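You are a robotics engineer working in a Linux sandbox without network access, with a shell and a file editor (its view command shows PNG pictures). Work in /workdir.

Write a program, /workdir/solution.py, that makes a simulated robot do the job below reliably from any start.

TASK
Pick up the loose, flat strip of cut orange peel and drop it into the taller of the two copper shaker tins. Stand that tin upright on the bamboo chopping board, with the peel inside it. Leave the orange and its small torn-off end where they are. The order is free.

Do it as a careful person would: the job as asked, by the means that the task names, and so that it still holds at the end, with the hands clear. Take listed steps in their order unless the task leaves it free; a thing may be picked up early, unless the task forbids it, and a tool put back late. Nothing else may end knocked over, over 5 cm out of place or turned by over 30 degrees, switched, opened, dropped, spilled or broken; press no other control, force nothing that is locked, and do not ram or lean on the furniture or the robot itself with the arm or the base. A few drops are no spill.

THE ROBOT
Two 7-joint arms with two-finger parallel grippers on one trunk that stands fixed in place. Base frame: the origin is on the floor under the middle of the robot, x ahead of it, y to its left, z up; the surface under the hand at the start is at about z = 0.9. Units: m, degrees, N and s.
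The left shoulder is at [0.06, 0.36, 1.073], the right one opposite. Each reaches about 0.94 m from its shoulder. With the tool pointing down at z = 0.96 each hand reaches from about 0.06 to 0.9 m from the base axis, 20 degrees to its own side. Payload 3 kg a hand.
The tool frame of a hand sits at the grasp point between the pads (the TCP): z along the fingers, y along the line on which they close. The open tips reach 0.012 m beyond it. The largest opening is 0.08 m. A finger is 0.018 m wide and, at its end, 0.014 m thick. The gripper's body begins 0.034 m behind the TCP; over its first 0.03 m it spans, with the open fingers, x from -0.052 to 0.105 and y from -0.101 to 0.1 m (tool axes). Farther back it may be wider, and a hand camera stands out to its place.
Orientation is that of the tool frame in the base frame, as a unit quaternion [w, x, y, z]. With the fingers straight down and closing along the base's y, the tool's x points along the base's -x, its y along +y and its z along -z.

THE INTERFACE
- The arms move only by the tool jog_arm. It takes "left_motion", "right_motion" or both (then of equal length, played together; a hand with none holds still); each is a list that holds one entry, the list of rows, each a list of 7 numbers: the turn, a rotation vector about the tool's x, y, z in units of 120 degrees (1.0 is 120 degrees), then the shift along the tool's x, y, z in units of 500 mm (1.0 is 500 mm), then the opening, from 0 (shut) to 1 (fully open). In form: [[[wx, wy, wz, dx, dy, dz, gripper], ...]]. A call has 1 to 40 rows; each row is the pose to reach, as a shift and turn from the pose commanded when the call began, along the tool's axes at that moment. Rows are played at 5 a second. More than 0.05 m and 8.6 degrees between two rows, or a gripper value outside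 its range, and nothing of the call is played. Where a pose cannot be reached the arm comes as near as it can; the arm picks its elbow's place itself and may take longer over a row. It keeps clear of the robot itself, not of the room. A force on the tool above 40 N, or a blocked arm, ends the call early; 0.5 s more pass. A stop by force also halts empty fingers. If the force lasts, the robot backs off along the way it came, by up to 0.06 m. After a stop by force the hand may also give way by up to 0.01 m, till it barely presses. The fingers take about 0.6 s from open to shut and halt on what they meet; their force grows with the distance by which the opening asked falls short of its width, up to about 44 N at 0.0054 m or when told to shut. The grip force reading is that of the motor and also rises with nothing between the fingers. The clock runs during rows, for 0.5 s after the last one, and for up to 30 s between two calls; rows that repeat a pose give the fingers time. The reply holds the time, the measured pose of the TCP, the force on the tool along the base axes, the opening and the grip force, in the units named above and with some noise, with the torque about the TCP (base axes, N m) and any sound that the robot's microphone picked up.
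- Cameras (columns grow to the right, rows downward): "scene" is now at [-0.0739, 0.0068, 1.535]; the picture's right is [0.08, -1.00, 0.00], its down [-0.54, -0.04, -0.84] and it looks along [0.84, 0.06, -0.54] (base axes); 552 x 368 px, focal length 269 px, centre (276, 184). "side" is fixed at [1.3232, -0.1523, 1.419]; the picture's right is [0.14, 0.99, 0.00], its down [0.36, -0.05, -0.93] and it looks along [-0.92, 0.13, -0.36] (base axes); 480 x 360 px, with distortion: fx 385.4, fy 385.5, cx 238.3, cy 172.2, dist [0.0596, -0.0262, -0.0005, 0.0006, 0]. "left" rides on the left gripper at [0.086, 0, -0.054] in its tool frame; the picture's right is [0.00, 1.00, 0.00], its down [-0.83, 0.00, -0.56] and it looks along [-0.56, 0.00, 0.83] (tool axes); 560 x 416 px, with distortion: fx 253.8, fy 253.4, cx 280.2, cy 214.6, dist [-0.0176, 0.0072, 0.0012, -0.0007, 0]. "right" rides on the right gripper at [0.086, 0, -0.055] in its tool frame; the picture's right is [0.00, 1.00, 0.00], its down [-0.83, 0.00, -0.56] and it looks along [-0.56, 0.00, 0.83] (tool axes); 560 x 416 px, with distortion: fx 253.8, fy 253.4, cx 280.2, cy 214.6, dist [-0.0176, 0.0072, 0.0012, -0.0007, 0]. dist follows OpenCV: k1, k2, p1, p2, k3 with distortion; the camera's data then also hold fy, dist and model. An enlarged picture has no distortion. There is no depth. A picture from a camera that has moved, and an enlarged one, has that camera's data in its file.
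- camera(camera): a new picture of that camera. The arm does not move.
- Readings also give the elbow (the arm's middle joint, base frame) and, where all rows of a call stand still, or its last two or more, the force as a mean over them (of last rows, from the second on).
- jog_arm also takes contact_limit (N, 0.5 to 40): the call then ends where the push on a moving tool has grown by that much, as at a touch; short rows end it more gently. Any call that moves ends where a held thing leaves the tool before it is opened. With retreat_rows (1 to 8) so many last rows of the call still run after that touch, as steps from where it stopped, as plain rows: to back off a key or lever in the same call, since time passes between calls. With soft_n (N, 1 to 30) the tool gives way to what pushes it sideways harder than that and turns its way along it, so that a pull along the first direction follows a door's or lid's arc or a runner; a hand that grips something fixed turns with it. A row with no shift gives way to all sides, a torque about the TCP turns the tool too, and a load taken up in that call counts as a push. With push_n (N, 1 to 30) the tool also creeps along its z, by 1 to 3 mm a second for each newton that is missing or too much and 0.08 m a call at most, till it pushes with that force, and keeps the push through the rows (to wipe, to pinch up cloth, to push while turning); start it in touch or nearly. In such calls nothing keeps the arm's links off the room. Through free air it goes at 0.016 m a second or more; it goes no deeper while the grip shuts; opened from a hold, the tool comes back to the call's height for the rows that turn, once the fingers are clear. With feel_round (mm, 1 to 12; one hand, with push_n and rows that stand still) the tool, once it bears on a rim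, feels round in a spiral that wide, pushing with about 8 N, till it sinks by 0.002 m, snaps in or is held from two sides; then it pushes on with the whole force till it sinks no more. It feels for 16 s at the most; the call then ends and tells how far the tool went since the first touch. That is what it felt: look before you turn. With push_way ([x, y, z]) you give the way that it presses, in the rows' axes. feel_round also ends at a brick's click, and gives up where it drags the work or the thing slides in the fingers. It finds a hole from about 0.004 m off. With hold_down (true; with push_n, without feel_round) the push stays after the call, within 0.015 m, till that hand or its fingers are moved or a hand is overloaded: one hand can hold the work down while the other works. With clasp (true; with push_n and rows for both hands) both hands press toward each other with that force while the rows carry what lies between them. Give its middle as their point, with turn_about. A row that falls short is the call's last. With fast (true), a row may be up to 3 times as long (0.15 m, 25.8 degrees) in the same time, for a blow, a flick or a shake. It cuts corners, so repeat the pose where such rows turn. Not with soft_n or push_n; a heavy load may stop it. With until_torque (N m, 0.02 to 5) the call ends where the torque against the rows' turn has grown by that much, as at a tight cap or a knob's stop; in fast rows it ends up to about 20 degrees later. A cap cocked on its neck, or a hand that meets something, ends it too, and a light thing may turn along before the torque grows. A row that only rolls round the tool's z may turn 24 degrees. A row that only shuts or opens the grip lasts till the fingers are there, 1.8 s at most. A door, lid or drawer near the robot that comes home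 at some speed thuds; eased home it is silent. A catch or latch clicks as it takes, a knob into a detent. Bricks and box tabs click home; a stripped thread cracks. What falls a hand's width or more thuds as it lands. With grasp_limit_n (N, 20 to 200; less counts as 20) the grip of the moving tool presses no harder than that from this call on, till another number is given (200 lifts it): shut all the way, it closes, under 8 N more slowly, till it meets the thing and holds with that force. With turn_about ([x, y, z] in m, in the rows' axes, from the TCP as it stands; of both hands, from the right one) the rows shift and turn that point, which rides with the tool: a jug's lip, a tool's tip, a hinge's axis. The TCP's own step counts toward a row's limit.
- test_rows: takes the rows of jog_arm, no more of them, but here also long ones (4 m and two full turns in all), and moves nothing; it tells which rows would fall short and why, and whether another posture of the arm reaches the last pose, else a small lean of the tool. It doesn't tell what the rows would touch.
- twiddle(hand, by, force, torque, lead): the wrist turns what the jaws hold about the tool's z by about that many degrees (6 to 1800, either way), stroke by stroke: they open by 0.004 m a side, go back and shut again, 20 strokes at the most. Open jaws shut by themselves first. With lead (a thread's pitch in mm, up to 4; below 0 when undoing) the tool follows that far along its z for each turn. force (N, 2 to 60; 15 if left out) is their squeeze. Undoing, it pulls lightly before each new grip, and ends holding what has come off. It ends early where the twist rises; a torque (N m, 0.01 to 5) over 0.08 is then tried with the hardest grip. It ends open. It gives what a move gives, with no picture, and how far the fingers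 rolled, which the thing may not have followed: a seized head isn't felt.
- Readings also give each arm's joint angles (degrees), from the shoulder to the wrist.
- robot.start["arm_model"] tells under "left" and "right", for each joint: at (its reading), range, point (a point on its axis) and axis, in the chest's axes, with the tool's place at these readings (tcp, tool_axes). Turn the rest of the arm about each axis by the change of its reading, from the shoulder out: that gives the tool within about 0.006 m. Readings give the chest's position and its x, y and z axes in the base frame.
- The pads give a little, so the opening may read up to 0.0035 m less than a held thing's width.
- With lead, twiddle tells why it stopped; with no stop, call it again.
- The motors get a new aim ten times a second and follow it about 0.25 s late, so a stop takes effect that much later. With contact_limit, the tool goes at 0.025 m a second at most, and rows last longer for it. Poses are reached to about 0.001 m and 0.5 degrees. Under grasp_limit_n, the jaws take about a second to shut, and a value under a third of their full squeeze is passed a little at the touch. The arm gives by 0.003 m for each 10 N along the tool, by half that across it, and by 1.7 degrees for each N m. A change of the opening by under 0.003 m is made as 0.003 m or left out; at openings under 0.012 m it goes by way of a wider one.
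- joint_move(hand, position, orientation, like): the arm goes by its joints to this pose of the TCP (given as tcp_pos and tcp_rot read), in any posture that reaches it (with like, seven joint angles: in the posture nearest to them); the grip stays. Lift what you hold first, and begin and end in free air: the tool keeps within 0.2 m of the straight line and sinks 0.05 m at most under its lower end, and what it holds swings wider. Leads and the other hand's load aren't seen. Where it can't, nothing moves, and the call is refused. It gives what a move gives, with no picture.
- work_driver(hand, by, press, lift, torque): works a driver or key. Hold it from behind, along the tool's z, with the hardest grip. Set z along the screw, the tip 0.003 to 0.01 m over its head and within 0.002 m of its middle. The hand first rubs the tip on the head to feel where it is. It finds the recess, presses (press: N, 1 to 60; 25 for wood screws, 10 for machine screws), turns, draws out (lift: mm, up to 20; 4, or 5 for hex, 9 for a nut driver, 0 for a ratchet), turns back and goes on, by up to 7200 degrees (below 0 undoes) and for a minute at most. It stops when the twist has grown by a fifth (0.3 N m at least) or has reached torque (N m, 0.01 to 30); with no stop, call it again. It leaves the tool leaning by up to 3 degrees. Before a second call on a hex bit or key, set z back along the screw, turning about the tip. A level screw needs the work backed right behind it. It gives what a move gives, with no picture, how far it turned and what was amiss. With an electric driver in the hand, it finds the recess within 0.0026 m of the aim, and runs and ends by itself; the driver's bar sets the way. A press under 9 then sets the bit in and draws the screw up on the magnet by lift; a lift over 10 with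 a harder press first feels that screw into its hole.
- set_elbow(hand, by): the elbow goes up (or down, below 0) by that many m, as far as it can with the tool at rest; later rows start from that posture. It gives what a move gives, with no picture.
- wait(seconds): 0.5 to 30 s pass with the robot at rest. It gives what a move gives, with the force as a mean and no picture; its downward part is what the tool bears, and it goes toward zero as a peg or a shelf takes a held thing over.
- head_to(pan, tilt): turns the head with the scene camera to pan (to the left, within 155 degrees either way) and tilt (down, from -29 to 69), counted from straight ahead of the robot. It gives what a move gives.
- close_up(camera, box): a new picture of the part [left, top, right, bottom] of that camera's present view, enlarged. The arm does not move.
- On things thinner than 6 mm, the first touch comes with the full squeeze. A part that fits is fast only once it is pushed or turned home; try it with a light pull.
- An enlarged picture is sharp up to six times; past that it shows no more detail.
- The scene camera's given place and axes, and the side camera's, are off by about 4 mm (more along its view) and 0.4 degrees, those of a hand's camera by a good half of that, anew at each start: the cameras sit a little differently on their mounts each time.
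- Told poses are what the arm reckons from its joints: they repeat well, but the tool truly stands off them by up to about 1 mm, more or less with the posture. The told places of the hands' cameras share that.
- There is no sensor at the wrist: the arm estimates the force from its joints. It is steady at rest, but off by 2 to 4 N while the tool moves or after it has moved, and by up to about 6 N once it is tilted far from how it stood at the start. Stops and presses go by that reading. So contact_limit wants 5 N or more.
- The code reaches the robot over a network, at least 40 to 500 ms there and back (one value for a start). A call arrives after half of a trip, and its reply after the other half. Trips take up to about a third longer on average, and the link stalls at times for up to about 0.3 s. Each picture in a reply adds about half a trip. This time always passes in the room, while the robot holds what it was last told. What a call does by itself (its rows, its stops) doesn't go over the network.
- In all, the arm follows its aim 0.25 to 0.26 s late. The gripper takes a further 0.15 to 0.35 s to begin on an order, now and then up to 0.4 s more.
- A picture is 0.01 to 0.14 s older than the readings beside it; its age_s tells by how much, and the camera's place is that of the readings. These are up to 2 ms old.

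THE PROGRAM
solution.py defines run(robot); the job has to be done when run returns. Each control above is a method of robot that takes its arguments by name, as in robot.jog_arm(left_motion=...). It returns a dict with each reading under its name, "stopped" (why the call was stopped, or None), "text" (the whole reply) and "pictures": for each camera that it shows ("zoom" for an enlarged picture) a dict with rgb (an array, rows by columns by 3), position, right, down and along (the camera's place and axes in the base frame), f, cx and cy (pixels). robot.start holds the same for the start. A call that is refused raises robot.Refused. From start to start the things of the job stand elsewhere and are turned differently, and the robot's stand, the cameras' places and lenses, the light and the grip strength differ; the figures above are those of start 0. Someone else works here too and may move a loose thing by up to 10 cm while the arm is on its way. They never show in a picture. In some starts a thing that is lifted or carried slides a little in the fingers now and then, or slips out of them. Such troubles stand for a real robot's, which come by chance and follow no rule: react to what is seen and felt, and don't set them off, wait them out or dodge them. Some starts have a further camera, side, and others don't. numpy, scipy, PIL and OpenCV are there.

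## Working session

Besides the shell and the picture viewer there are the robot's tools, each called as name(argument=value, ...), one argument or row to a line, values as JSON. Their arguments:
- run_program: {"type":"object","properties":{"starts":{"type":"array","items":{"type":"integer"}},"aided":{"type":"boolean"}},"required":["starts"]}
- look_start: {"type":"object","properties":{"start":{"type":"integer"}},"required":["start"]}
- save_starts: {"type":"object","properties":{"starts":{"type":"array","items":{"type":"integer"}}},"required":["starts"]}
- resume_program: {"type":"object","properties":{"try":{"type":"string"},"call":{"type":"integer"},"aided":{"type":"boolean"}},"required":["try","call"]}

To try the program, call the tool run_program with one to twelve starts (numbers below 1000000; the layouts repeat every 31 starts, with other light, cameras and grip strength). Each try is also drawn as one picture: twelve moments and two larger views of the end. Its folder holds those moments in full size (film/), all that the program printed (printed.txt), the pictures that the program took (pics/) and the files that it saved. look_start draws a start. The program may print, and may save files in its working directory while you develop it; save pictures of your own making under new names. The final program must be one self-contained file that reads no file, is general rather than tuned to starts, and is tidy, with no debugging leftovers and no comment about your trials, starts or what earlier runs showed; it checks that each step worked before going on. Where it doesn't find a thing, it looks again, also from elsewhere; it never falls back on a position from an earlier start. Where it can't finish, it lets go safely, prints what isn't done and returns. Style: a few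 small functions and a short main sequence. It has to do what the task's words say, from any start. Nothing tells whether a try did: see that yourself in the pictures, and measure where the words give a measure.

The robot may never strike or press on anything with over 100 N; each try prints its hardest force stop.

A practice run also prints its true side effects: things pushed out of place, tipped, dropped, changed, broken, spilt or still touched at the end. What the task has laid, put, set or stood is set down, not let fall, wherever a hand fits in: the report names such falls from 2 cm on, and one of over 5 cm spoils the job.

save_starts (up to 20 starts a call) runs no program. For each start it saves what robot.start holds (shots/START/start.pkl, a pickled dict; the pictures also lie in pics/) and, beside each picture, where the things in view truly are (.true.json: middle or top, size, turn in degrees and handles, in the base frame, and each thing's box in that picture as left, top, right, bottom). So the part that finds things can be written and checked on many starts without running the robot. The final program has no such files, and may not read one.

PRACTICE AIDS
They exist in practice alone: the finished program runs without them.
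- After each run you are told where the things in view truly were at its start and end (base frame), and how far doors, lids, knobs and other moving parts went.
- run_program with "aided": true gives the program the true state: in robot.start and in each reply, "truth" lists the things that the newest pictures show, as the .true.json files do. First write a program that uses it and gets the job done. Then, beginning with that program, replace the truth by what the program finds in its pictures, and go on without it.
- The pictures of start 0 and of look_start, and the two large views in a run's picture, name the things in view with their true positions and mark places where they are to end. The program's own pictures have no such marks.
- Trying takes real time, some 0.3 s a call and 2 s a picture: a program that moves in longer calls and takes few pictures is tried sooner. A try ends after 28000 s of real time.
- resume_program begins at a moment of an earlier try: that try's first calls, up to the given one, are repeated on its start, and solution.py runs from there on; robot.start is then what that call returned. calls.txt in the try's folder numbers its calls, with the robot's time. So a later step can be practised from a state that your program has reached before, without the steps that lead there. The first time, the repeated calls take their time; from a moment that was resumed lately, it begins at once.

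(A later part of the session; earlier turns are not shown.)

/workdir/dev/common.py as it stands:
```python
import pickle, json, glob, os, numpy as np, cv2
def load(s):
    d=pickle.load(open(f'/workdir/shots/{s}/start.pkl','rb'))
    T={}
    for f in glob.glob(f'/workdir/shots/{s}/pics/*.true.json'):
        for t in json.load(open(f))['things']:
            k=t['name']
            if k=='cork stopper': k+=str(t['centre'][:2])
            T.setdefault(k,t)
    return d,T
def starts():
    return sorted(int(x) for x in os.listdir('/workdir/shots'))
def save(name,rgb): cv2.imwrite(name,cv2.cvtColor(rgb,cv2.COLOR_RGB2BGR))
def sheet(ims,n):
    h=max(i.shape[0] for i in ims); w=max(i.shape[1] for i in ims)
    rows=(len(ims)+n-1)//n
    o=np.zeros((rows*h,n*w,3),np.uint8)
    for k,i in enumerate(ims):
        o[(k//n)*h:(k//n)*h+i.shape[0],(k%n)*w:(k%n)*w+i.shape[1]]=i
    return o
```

View /workdir/dev/sheet_scene.png

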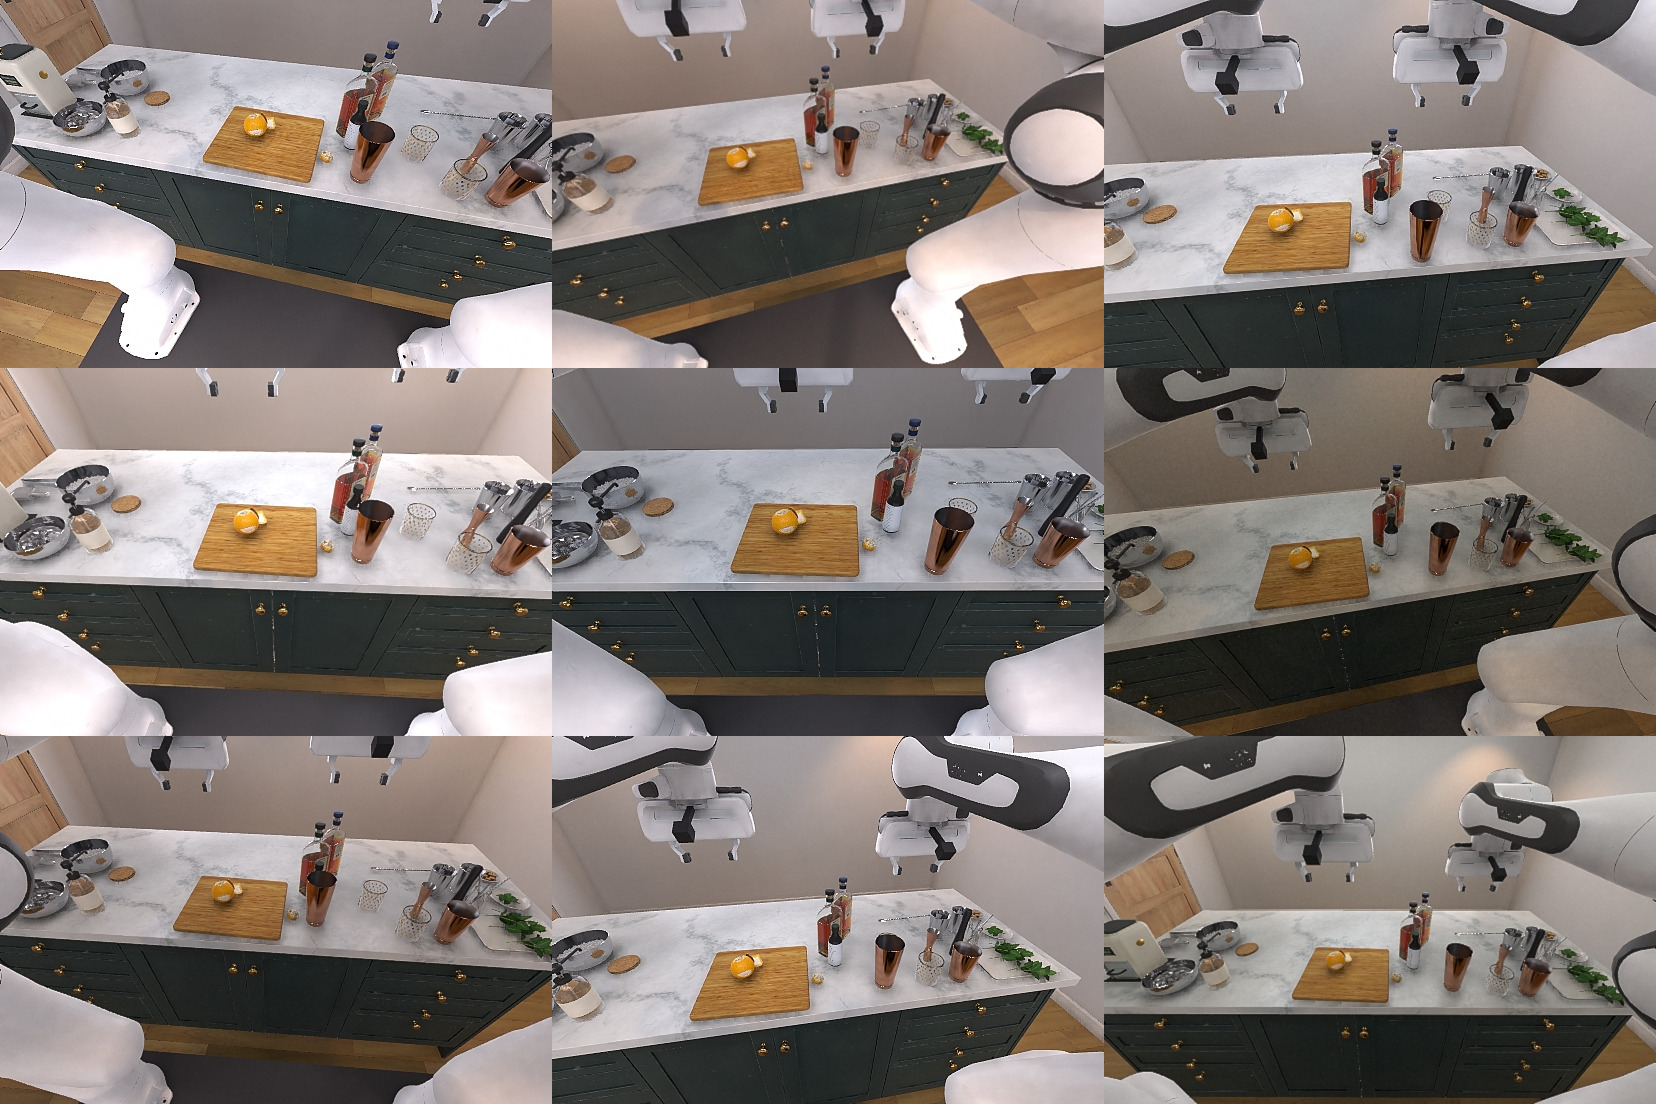

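View /workdir/dev/sheet_right.png

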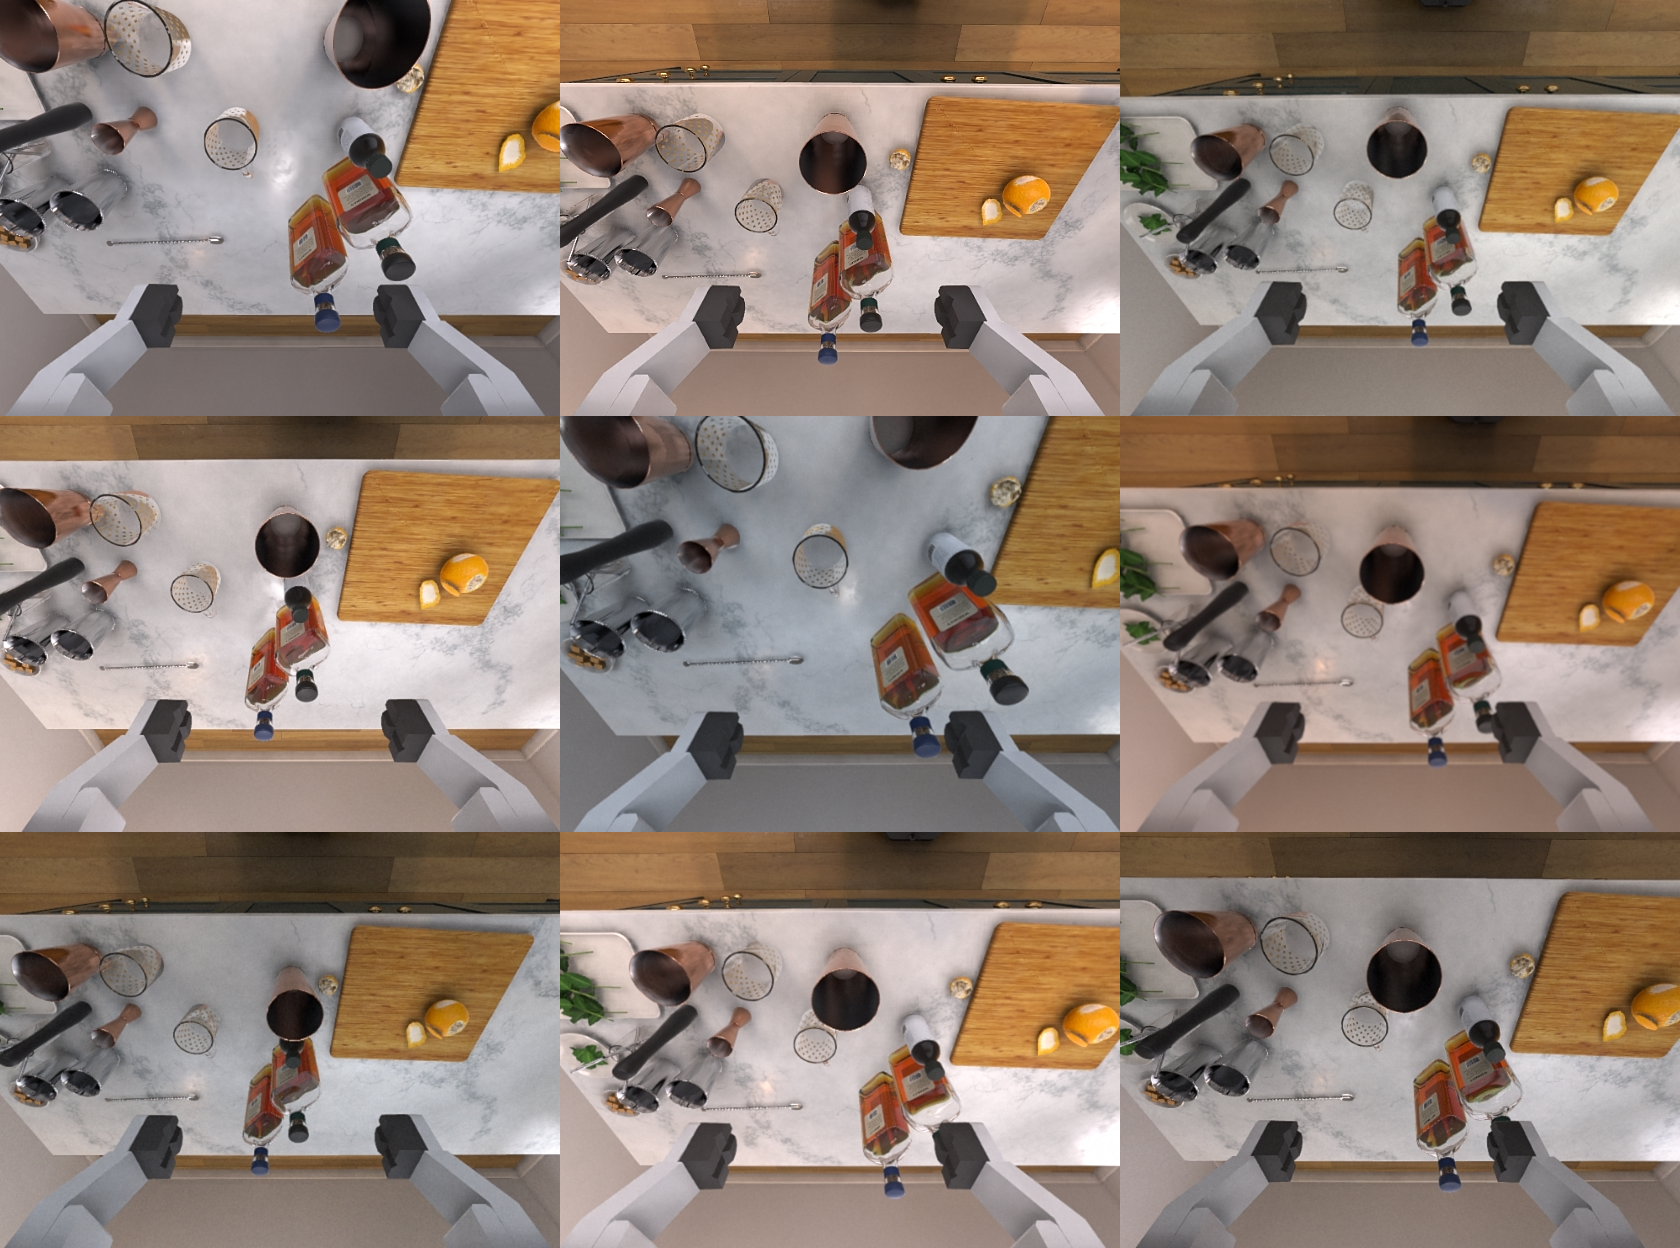

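View /workdir/dev/sheet_left.png

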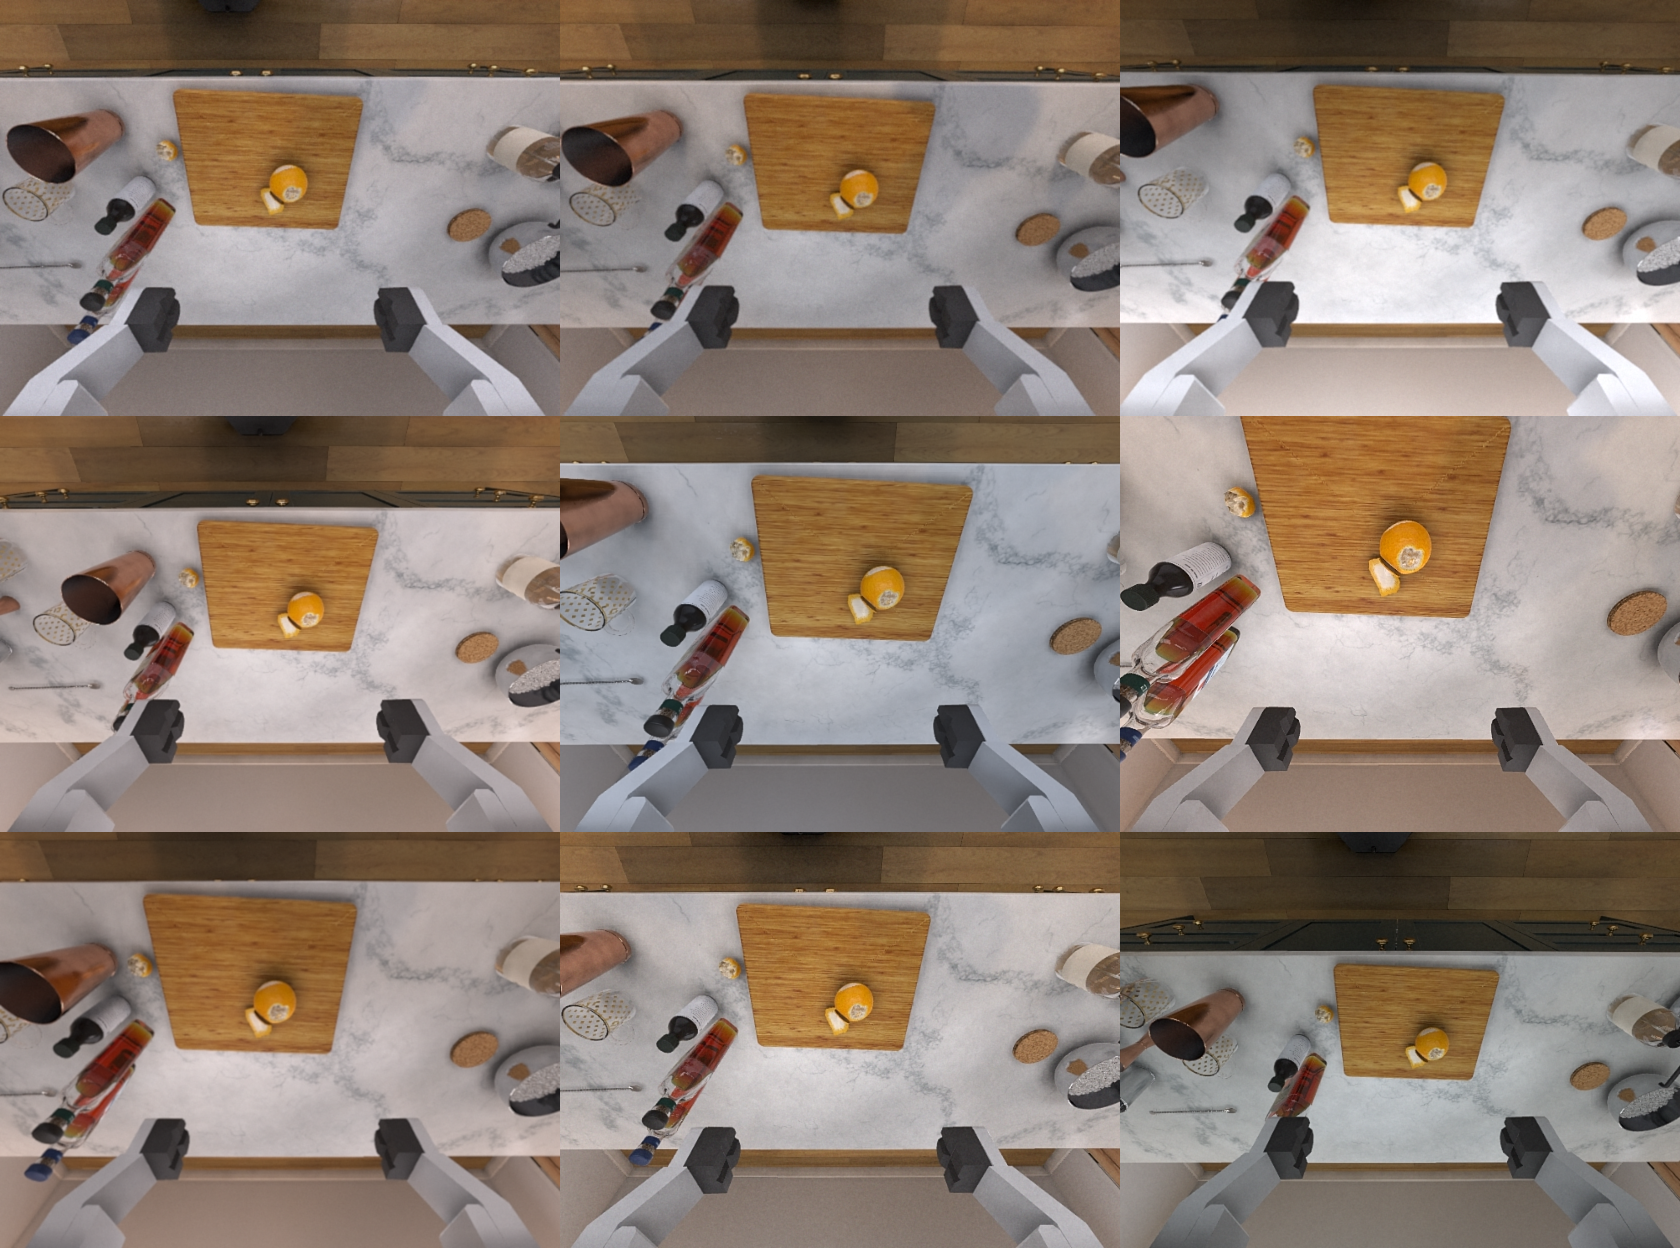

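```bash
cd /workdir && cat > dev/motion.py <<'E'
import numpy as np, cv2
from scipy.spatial.transform import Rotation as Rot

def pose(r, hand):
    w,x,y,z = r[hand+'_tcp_rot']
    return np.array(r[hand+'_tcp_pos'],float), Rot.from_quat([x,y,z,w]).as_matrix()
DOWN=np.diag([-1.,1,-1])
def rz(a): return Rot.from_euler('z',a,degrees=True).as_matrix()
def ry(a): return Rot.from_euler('y',a,degrees=True).as_matrix()
def rx(a): return Rot.from_euler('x',a,degrees=True).as_matrix()
class B:
    def __init__(s,robot): s.robot=robot; s.r=robot.start
    def rows(s,hand,p,R,g,step=0.04,ang=8):
        p0,R0=pose(s.r,hand)
        d=R0.T@(np.array(p)-p0); w=Rot.from_matrix(R0.T@R).as_rotvec(degrees=True)
        n=int(max(1,np.ceil(np.linalg.norm(d)/step),np.ceil(np.linalg.norm(w)/ang)))
        return [[*(w*k/n/120),*(d*k/n/.5),g] for k in range(1,n+1)]
    def go(s,hand,p,R,g=1,step=0.04,ang=8,**kw):
        rows=s.rows(hand,p,R,g,step,ang)
        s.r=s.robot.jog_arm(**{hand+'_motion':[[[float(v) for v in r] for r in rows]]},**kw)
        q,Q=pose(s.r,hand)
        print(hand,'t',s.r['time_s'],'err',np.round(q-p,4),round(np.degrees(Rot.from_matrix(Q.T@R).magnitude()),1),s.r['stopped'],list(s.r['pictures']),s.r[hand+'_joint angles'],s.r[hand+'_contact_force'],s.r[hand+'_opening'])
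        return s.r
E
cat dev/motion.py > solution.py && cat >> solution.py <<'E'
def run(robot):
    b=B(robot)
    T={t['name']:t for t in robot.start['truth']} if isinstance(robot.start['truth'],list) else robot.start['truth']
    print(T)
    r=b.go('left',[0.70,0.15,1.25],rz(-90)@DOWN)
    print(r['text'])
    r=b.go('left',[0.70,0.15,1.15],rz(-165)@DOWN)
    robot.close_up(camera='left',box=[180,120,380,270])
    r=b.go('left',[0.73,0.155,1.03],rz(-165)@DOWN@ry(25))
    robot.camera(camera='left')
    robot.close_up(camera='left',box=[140,120,420,330])
    robot.close_up(camera='side',box=[260,150,420,330])
    robot.close_up(camera='scene',box=[180,100,340,240])
    r=b.go('right',[0.62,-0.19,1.25],DOWN)
    robot.close_up(camera='right',box=[140,0,420,210])
    robot.close_up(camera='scene',box=[320,180,400,260])
    robot.close_up(camera='scene',box=[220,190,280,240])
    robot.close_up(camera='side',box=[310,220,390,300])
E
```

```text
(no output)
```

run_program(
  starts=[0],
  aided=true,
)

```text
start 0: the program ran to its end; ended at 12 s after 13 calls; force stops 0; side effects: none; picture: runs/003_start0/film.png
truly, at the start (base frame, m): orange peel middle [0.701, 0.151, 0.923]; large copper shaker tin middle [0.551, -0.19, 0.988], turned -89.0 degrees; chopping board top [0.628, 0.142, 0.918], turned 88.0 degrees; cork stopper middle [0.75, -0.139, 1.158], turned 129.0 degrees; bitters cap middle [0.67, -0.146, 1.062], turned 112.0 degrees; cork stopper middle [0.854, -0.209, 1.158], turned 142.0 degrees; bitters bottle middle [0.67, -0.146, 0.984], turned 112.0 degrees; gilt glass mug middle [0.686, -0.344, 0.946], turned 18.0 degrees; gilt rocks glass middle [0.535, -0.45, 0.946], turned 110.0 degrees; rye whiskey bottle middle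 [0.75, -0.139, 1.029], turned 129.0 degrees; tall copper jigger middle [0.65, -0.515, 0.961], turned 90.0 degrees; small copper shaker tin middle [0.525, -0.565, 0.964], turned 90.0 degrees; part-peeled orange middle [0.641, 0.187, 0.955], turned 90.0 degrees; half-lifted orange peel middle [0.668, 0.163, 0.968], turned 90.0 degrees; torn orange end middle [0.582, -0.067, 0.917], turned 90.0 degrees
truly, at the end (base frame, m): orange peel middle [0.701, 0.151, 0.923]; large copper shaker tin middle [0.551, -0.19, 0.988], turned -89.0 degrees; chopping board top [0.628, 0.142, 0.918], turned 88.0 degrees; half-lifted orange peel middle [0.668, 0.163, 0.968], turned 90.0 degrees; part-peeled orange middle [0.641, 0.187, 0.955], turned 90.0 degrees; bamboo chopping board middle [0.628, 0.142, 0.909], turned 88.0 degrees; cork stopper middle [0.75, -0.139, 1.158], turned 129.0 degrees; bitters cap middle [0.67, -0.146, 1.062], turned 112.0 degrees; cork stopper middle [0.854, -0.209, 1.158], turned 142.0 degrees; torn orange end middle [0.582, -0.067, 0.917], turned 90.0 degrees; bitters bottle middle [0.67, -0.146, 0.984], turned 112.0 degrees; rye whiskey bottle middle [0.75, -0.139, 1.029], turned 129.0 degrees; wheat whiskey bottle middle [0.854, -0.209, 1.029], turned 142.0 degrees; gilt glass mug middle [0.686, -0.344, 0.946], turned 18.0 degrees; gilt rocks glass middle [0.535, -0.45, 0.946], turned 110.0 degrees; tall copper jigger middle [0.65, -0.515, 0.961], turned 90.0 degrees
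ocks glass': {'name': 'gilt rocks glass', 'centre': [0.535, -0.45, 0.946], 'size': [0.082, 0.08, 0.092], 'yaw': 110.0, 'tilt': 0, 'foot_top_z': [0.9, 0.992]}, 'rye whiskey bottle': {'name': 'rye whiskey bottle', 'centre': [0.75, -0.139, 1.029], 'size': [0.101, 0.058, 0.258], 'yaw': 129.0, 'tilt': 0, 'foot_top_z': [0.9, 1.158]}, 'tall copper jigger': {'name': 'tall copper jigger', 'centre': [0.65, -0.515, 0.961], 'size': [0.045, 0.044, 0.121], 'yaw': 90.0, 'tilt': 0, 'foot_top_z': [0.9, 1.021]}, 'small copper shaker tin': {'name': 'small copper shaker tin', 'centre': [0.525, -0.565, 0.964], 'size': [0.086, 0.084, 0.128], 'yaw': 90.0, 'tilt': 0, 'foot_top_z': [0.9, 1.028]}, 'part-peeled orange': {'name': 'part-peeled orange', 'centre': [0.641, 0.187, 0.955], 'size': [0.079, 0.078, 0.074], 'yaw': 90.0, 'tilt': 0, 'foot_top_z': [0.919, 0.992]}, 'half-lifted orange peel': {'name': 'half-lifted orange peel', 'centre': [0.668, 0.163, 0.968], 'size': [0.032, 0.028, 0.046], 'yaw': 90.0, 'tilt': 0, 'foot_top_z': [0.945, 0.991]}, 'torn orange end': {'name': 'torn orange end', 'centre': [0.582, -0.067, 0.917], 'size': [0.043, 0.042, 0.034], 'yaw': 90.0, 'tilt': 0, 'foot_top_z': [0.9, 0.934]}}
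left t 3.0 err [-0.0005  0.0001  0.0006] 0.2 None [] [11.6, 28.4, 11.0, 52.3, -5.4, 100.0, -69.6] [-0.4, 1.8, -0.3] 0.0801
time_s: 3.0
left_tcp_pos: [0.6995, 0.1501, 1.2506]
left_tcp_rot: [-0.002, 0.707, 0.707, 0.0]
left_contact_force: [-0.4, 1.8, -0.3]
left_wrist_torque: [-0.21, -0.02, 0.02]
left_opening: 0.0801
left_grip_force: 0.0
left_joint angles: [11.6, 28.4, 11.0, 52.3, -5.4, 100.0, -69.6]
left_elbow: [0.274, 0.2999, 1.312]
right_tcp_pos: [0.5265, -0.2914, 1.301]
right_tcp_rot: [0.0, 0.0, 1.0, 0.0]
right_contact_force: [-1.0, 0.0, 0.1]
right_wrist_torque: [0.06, -0.09, 0.0]
right_opening: 0.0801
right_grip_force: 0.1
right_joint angles: [2.8, -13.6, 4.6, 99.6, 1.1, 93.9, 7.4]
right_elbow: [0.065, -0.353, 1.3991]
left joints allow a turn about the tool's z of: [140.0, -190.0]
chest position: [-0.0004, 0.0001, 1.0728]
chest axes: [[1.0, 0.0, 0.0002], [0.0, 1.0, 0.0], [-0.0002, 0.0, 1.0]]
head pan, tilt: [4.3, 32.6]
left t 5.7 err [ 0.0012 -0.0004 -0.0006] 0.2 None [] [2.4, 23.1, 20.4, 77.0, -7.9, 81.4, -142.7] [0.4, 0.6, -2.0] 0.0801
left t 7.5 err [ 0.     -0.0003  0.    ] 0.4 None [] [6.2, 20.2, 13.8, 104.4, -30.5, 38.0, -125.1] [-0.3, -1.6, 1.3] 0.0801
right t 10.6 err [-0.0003 -0.0006  0.0009] 0.0 None [] [7.2, 5.4, 10.3, 85.3, -1.0, 89.3, 17.5] [-0.8, 1.5, -0.4] 0.0801
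```

```bash
cd /workdir && ls runs/003_start0 runs/003_start0/pics && cat runs/003_start0/calls.txt | cut -c1-200; cat runs/003_start0/pics/*zoom.json | head -c 900; cd dev; python3 -c "
from common import *
fs=sorted(glob.glob('../runs/003_start0/pics/*.png'))
fs=[f for f in fs if '000_' not in f]
ims=[cv2.imread(f)[...,::-1] for f in fs]
print([(f,i.shape) for f,i in zip(fs,ims)])
save('s.png',sheet(ims,3))
"
```

```text
runs/003_start0:
calls.txt
film
film.png
pics
printed.txt
solution.py

runs/003_start0/pics:
000_left.json
000_left.png
000_right.json
000_right.png
000_scene.json
000_scene.png
000_side.json
000_side.png
004_zoom.json
004_zoom.png
006_left.json
006_left.png
007_zoom.json
007_zoom.png
008_zoom.json
008_zoom.png
009_zoom.json
009_zoom.png
011_zoom.json
011_zoom.png
013_zoom.json
013_zoom.png
014_zoom.json
014_zoom.png
015_zoom.json
015_zoom.png
1 3.0 s jog_arm
2 5.7 s jog_arm
3 5.8 s close_up
4 7.5 s jog_arm
5 7.6 s camera
6 7.8 s close_up
7 8.1 s close_up
8 8.3 s close_up
9 10.6 s jog_arm
10 10.7 s close_up
11 11.0 s close_up
12 11.2 s close_up
13 11.4 s close_up
{"position": [0.7844, 0.1711, 1.2031], "right": [0.2567, -0.9665, 0.0009], "down": [-0.7988, -0.2116, 0.5631], "along": [-0.5441, -0.1453, -0.8264], "f": 695.1, "cx": 280.1, "cy": 261.1, "age_s": 0.048}{"position": [0.7828, 0.1684, 1.1158], "right": [0.2625, -0.9649, 0.0047], "down": [-0.9534, -0.2586, 0.155], "along": [-0.1484, -0.0451, -0.9879], "f": 495.6, "cx": 279.9, "cy": 186.7, "age_s": 0.048}{"position": [1.3232, -0.1523, 1.419], "right": [0.144, 0.9896, 0.0], "down": [0.3603, -0.0524, -0.9313], "along": [-0.9216, 0.1341, -0.3641], "f": 773.5, "cx": 38.3, "cy": 44.4, "age_s": 0.036}{"position": [-0.0739, 0.0068, 1.535], "right": [0.0754, -0.9972, 0.0], "down": [-0.5366, -0.0406, -0.8429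], "along": [0.8405, 0.0636, -0.5381], "f": 707.1, "cx": 318.1, "cy": 220.8, "age_s": 0.045}{"position": [0.5336, -0.1912, 1.3052], "right": [0.0004, 1.0, -0.0004], "down": [0.8271, -0.0001, 0.5621[('../runs/003_start0/pics/004_zoom.png', (414, 560, 3)), ('../runs/003_start0/pics/006_left.png', (416, 560, 3)), ('../runs/003_start0/pics/007_zoom.png', (414, 560, 3)), ('../runs/003_start0/pics/008_zoom.png', (358, 480, 3)), ('../runs/003_start0/pics/009_zoom.png', (368, 552, 3)), ('../runs/003_start0/pics/011_zoom.png', (414, 560, 3)), ('../runs/003_start0/pics/013_zoom.png', (368, 552, 3)), ('../runs/003_start0/pics/014_zoom.png', (368, 552, 3)), ('../runs/003_start0/pics/015_zoom.png', (358, 480, 3))]
```

View /workdir/dev/s.png

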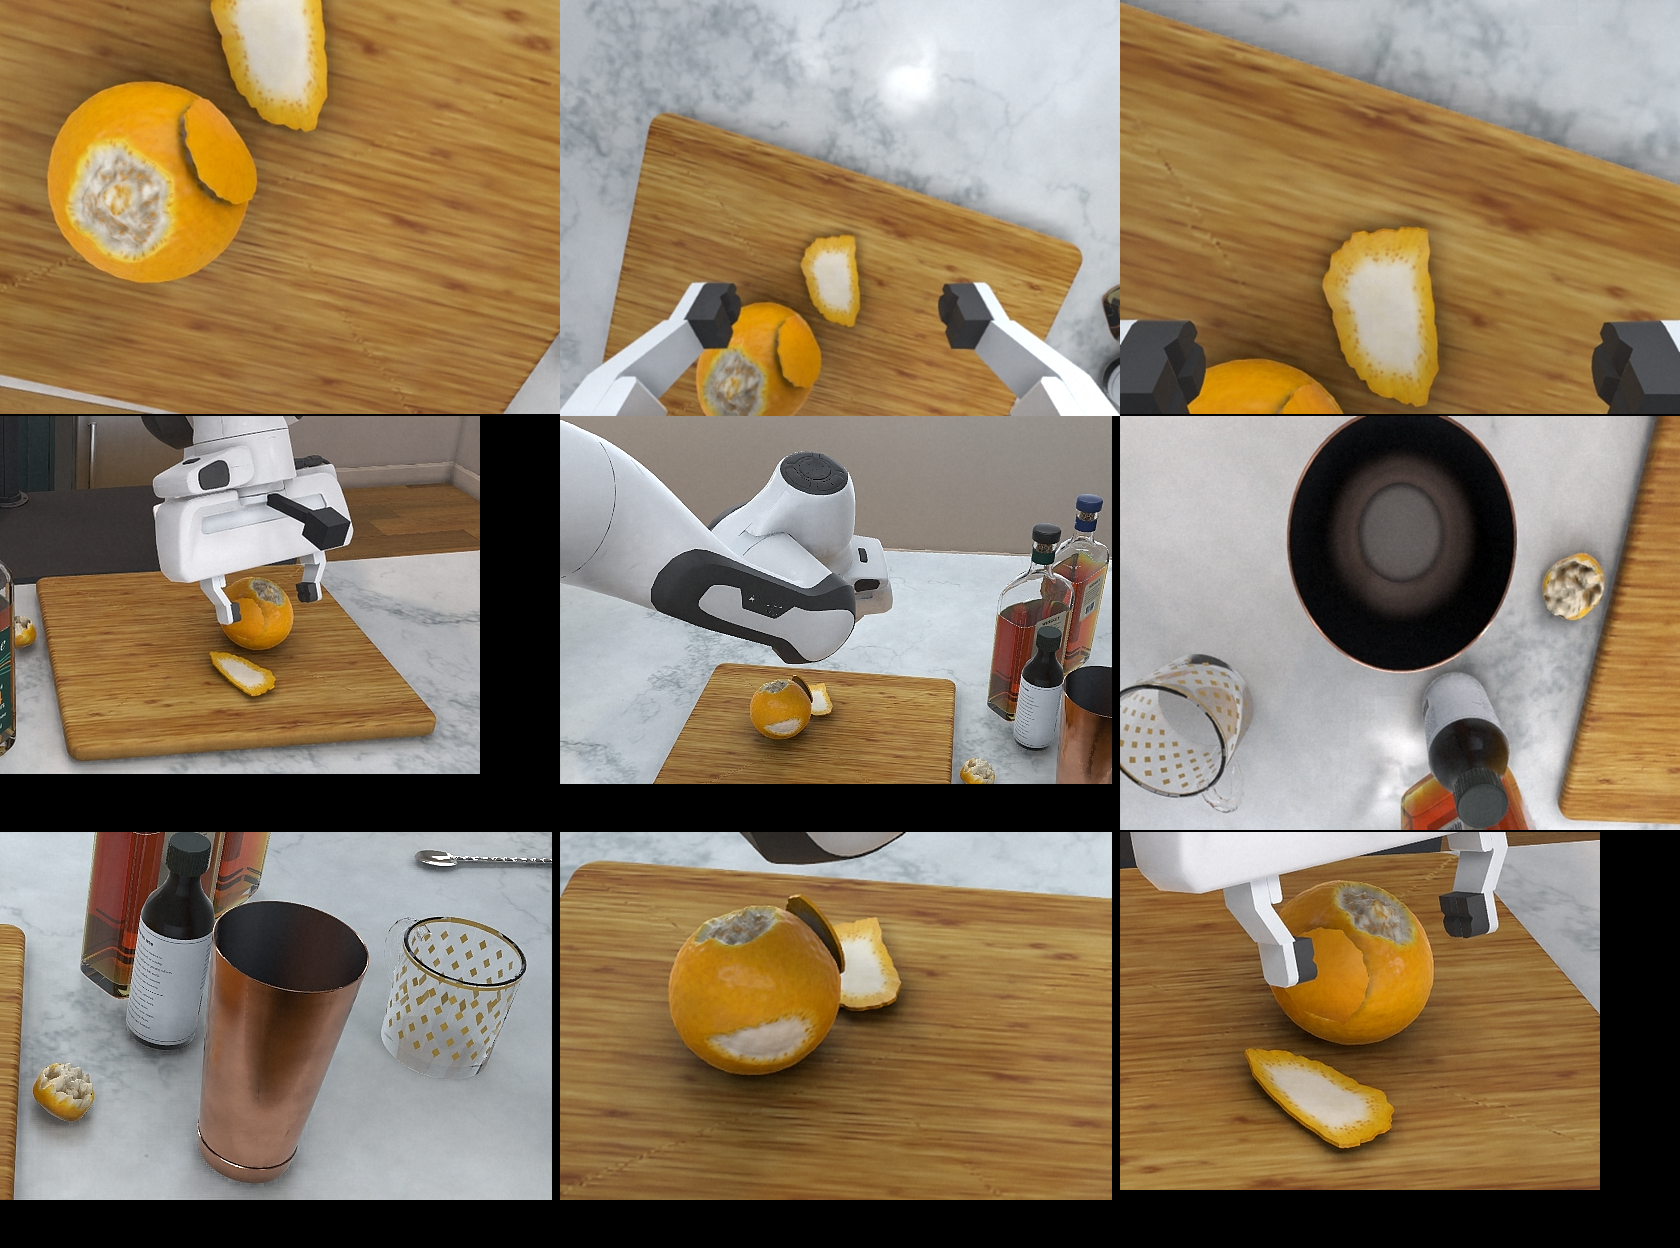

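```bash
cd /workdir && cat dev/motion.py > solution.py && cat >> solution.py <<'E'
def run(robot):
    b=B(robot)
    r=robot.head_to(pan=15,tilt=15)
    b.r=r
    c=robot.camera(camera='scene')['pictures']['scene']
    p=np.array([0.48,0.16,1.36])
    d=p+[0,0,0.035]-c['position']; d/=np.linalg.norm(d)
    z=np.array([0,0,-1.]); z-=d*(z@d); z/=np.linalg.norm(z)
    R=np.column_stack([np.cross(d,z),d,z])
    b.go('left',p,R,0.5); b.go('left',p,R,0.5)
    print(b.r['left_tcp_pos'],b.r['left_tcp_rot'])
    robot.close_up(camera='scene',box=[186,130,366,250])
    robot.close_up(camera='scene',box=[231,170,321,230])
    R2=R@rz(90)
    b.go('left',p,R2,0.5); b.go('left',p,R2,0.5)
    print(b.r['left_tcp_pos'],b.r['left_tcp_rot'])
    robot.close_up(camera='scene',box=[186,130,366,250])
    robot.close_up(camera='scene',box=[231,170,321,230])
    b.go('left',[0.6,0.42,1.1],DOWN,0.5)
    for name,R in [('0',DOWN),('cam20',ry(-20)@DOWN),('cam35',ry(-35)@DOWN),('cam50',ry(-50)@DOWN),('back30',ry(30)@DOWN),('back40',ry(40)@DOWN),('back50',ry(50)@DOWN),('back60',ry(60)@DOWN)]:
        x=0.62 if 'cam' in name else 0.68
        b.go('left',[x,0.43,1.0],R,0.5)
        b.go('left',[x,0.43,0.97],R,0.5)
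        r=b.go('left',[x,0.43,0.895],R,0.5,step=0.002,contact_limit=5)
        print('PROBE',name,r['left_tcp_pos'],r['left_contact_force'],r['left_wrist_torque'],r['text'].split('\n')[0])
        b.go('left',[x,0.43,1.0],R,0.5)
E
```

```text
(no output)
```

run_program(
  starts=[0],
)

```text
start 0: the program crashed; ended at 78 s after 38 calls; force stops 0; side effects: none; picture: runs/004_start0/film.png
truly, at the start (base frame, m): orange peel middle [0.701, 0.151, 0.923]; large copper shaker tin middle [0.551, -0.19, 0.988], turned -89.0 degrees; chopping board top [0.628, 0.142, 0.918], turned 88.0 degrees; cork stopper middle [0.75, -0.139, 1.158], turned 129.0 degrees; bitters cap middle [0.67, -0.146, 1.062], turned 112.0 degrees; cork stopper middle [0.854, -0.209, 1.158], turned 142.0 degrees; bitters bottle middle [0.67, -0.146, 0.984], turned 112.0 degrees; gilt glass mug middle [0.686, -0.344, 0.946], turned 18.0 degrees; gilt rocks glass middle [0.535, -0.45, 0.946], turned 110.0 degrees; rye whiskey bottle middle [0.75, -0.139, 1.029], turned 129.0 degrees; tall copper jigger middle [0.65, -0.515, 0.961], turned 90.0 degrees; small copper shaker tin middle [0.525, -0.565, 0.964], turned 90.0 degrees; part-peeled orange middle [0.641, 0.187, 0.955], turned 90.0 degrees; half-lifted orange peel middle [0.668, 0.163, 0.968], turned 90.0 degrees; torn orange end middle [0.582, -0.067, 0.917], turned 90.0 degrees
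truly, at the end (base frame, m): orange peel middle [0.701, 0.151, 0.923]; large copper shaker tin middle [0.551, -0.19, 0.988], turned -89.0 degrees; chopping board top [0.628, 0.142, 0.918], turned 88.0 degrees; syrup dispenser middle [0.57, 0.65, 0.973], turned 90.0 degrees; part-peeled orange middle [0.641, 0.187, 0.955], turned 90.0 degrees; syrup pump middle [0.588, 0.65, 1.08], slid to -0.0 (shut 0.0, open 0.013); coaster middle [0.785, 0.657, 0.909], turned 100.0 degrees; coaster middle [0.785, 0.655, 0.903], turned 90.0 degrees; half-lifted orange peel middle [0.668, 0.163, 0.968], turned 90.0 degrees; bamboo chopping board middle [0.628, 0.142, 0.909], turned 88.0 degrees; cork stopper middle [0.75, -0.139, 1.158], turned 129.0 degrees; bitters cap middle [0.67, -0.146, 1.062], turned 112.0 degrees; cork stopper middle [0.854, -0.209, 1.158], turned 142.0 degrees; ice cube middle [0.575, 0.793, 0.916], turned -33.0 degrees; bitters bottle middle [0.67, -0.146, 0.984], turned 112.0 degrees; gilt glass mug middle [0.686, -0.344, 0.946], turned 18.0 degrees
truly, parts that move: syrup pump slides from 0 (shut) to 13 (open) mm: -0 at the start, -0 to -0 on the way, -0 at the end
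0008  0.0006  0.0003] 0.3 None [] [-0.6, 38.2, -7.1, 71.2, 0.6, 100.5, -7.6] [-3.8, 1.9, -1.5] 0.0399
left t 57.9 err [ 0.0006 -0.0009  0.0001] 0.4 None [] [-0.7, 39.7, -6.9, 73.1, 1.0, 97.2, -7.0] [-1.7, 2.1, -1.9] 0.0399
left t 64.5 err [ 0.     -0.0003  0.0201] 0.3 stopped in row 30 (left hand): the force on the tool changed by as much as was asked; the commanded pose now lies on the row's line, as far along as the tool got [] [-0.7, 42.6, -6.6, 76.4, 1.0, 91.0, -7.3] [-0.3, 1.5, 0.3] 0.0399
PROBE back30 [0.68, 0.4297, 0.9151] [-0.3, 1.5, 0.3] [-0.24, -0.03, 0.2] time_s: 64.5
left t 65.8 err [0.0002 0.     0.0002] 0.3 None [] [-0.9, 38.6, -6.8, 70.3, 0.8, 101.2, -7.1] [-0.4, 3.0, -2.6] 0.0399
left t 66.9 err [-0.0003  0.0006  0.0002] 0.4 None [] [-1.6, 50.5, -6.7, 51.3, -0.1, 118.2, -7.7] [-1.6, 2.4, -3.2] 0.0399
left t 67.7 err [-0.0002 -0.0011  0.0002] 0.3 None [] [-1.6, 51.0, -6.4, 54.8, 0.3, 114.3, -7.6] [-3.0, 3.8, -2.0] 0.0399
left t 74.4 err [0.0002 0.0006 0.0203] 0.2 stopped in row 30 (left hand): the force on the tool changed by as much as was asked; the commanded pose now lies on the row's line, as far along as the tool got [] [-1.7, 53.3, -6.2, 58.8, 0.4, 107.9, -7.3] [-0.2, 3.2, -2.2] 0.0399
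PROBE back40 [0.6802, 0.4306, 0.9153] [-0.2, 3.2, -2.2] [-0.14, 0.21, 0.42] time_s: 74.4
left t 75.6 err [ 0.     -0.0004  0.0002] 0.6 None [] [-1.7, 49.6, -6.3, 52.7, 0.0, 117.0, -7.7] [-1.8, 3.6, -3.6] 0.0399
left t 76.9 err [-0.0005 -0.0006 -0.0007] 5.0 None [] [-3.1, 63.7, -5.6, 28.5, -0.7, 132.6, -7.9] [-0.6, 2.9, -4.9] 0.0399
left t 77.8 err [-0.0012 -0.0003  0.0258] 4.5 None [] [-3.3, 65.3, -5.5, 26.2, -0.7, 133.8, -7.9] [-1.6, 2.0, -3.2] 0.0399
Traceback (most recent call last):
  File "solution.py", line 47, in run
    r=b.go('left',[x,0.43,0.895],R,0.5,step=0.002,contact_limit=5)
  File "solution.py", line 20, in go
    s.r=s.robot.jog_arm(**{hand+'_motion':[[[float(v) for v in r] for r in rows]]},**kw)
        ~~~~~~~~~~~~~~~^^^^^^^^^^^^^^^^^^^^^^^^^^^^^^^^^^^^^^^^^^^^^^^^^^^^^^^^^^^^^^^^^
Refused: the rows must be a list of 1 to 40 entries
```

```bash
cd /workdir && grep -E "PROBE|^\[" runs/004_start0/printed.txt; cd dev; python3 -c "
from common import *
fs=sorted(glob.glob('../runs/004_start0/pics/*zoom.png'))
ims=[cv2.imread(f)[...,::-1] for f in fs]
print([(f,i.shape) for f,i in zip(fs,ims)])
for f in fs: print(open(f[:-3]+'json').read())
save('s.png',sheet(ims,2))
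"
```

```text
[0.4802, 0.1601, 1.3598] [-0.088, 0.611, 0.778, -0.112]
[0.4798, 0.1598, 1.3601] [0.017, 0.982, 0.117, -0.146]
PROBE 0 [0.6798, 0.4301, 0.9122] [-0.1, 0.5, -0.4] [-0.03, -0.02, 0.14] time_s: 24.1
PROBE cam20 [0.6198, 0.4298, 0.9144] [-1.2, -0.2, 2.0] [-0.08, 0.01, 0.0] time_s: 34.5
PROBE cam35 [0.6198, 0.4301, 0.9152] [-1.8, -0.7, 0.3] [-0.04, -0.11, 0.03] time_s: 44.2
PROBE cam50 [0.6198, 0.4299, 0.9412] [-1.3, -2.0, 3.1] [0.06, 0.34, 0.18] time_s: 52.4
PROBE back30 [0.68, 0.4297, 0.9151] [-0.3, 1.5, 0.3] [-0.24, -0.03, 0.2] time_s: 64.5
PROBE back40 [0.6802, 0.4306, 0.9153] [-0.2, 3.2, -2.2] [-0.14, 0.21, 0.42] time_s: 74.4
[('../runs/004_start0/pics/005_zoom.png', (368, 552, 3)), ('../runs/004_start0/pics/006_zoom.png', (368, 552, 3)), ('../runs/004_start0/pics/010_zoom.png', (368, 552, 3)), ('../runs/004_start0/pics/011_zoom.png', (368, 552, 3))]
{"position": [-0.0727, 0.0246, 1.5634], "right": [0.26, -0.9656, 0.0], "down": [-0.2513, -0.0677, -0.9656], "along": [0.9323, 0.2511, -0.2602], "f": 824.9, "cx": 276.0, "cy": 165.6, "age_s": 0.043}
{"position": [-0.0727, 0.0246, 1.5634], "right": [0.2601, -0.9656, 0.0], "down": [-0.2512, -0.0677, -0.9656], "along": [0.9323, 0.2511, -0.2602], "f": 1649.8, "cx": 276.0, "cy": 85.9, "age_s": 0.043}
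{"position": [-0.0726, 0.0246, 1.5634], "right": [0.26, -0.9656, 0.0], "down": [-0.2513, -0.0677, -0.9655], "along": [0.9323, 0.2511, -0.2602], "f": 824.9, "cx": 276.0, "cy": 165.6, "age_s": 0.047}
{"position": [-0.0726, 0.0246, 1.5634], "right": [0.26, -0.9656, 0.0], "down": [-0.2513, -0.0677, -0.9655], "along": [0.9323, 0.2511, -0.2602], "f": 1649.8, "cx": 276.0, "cy": 85.9, "age_s": 0.037}
```

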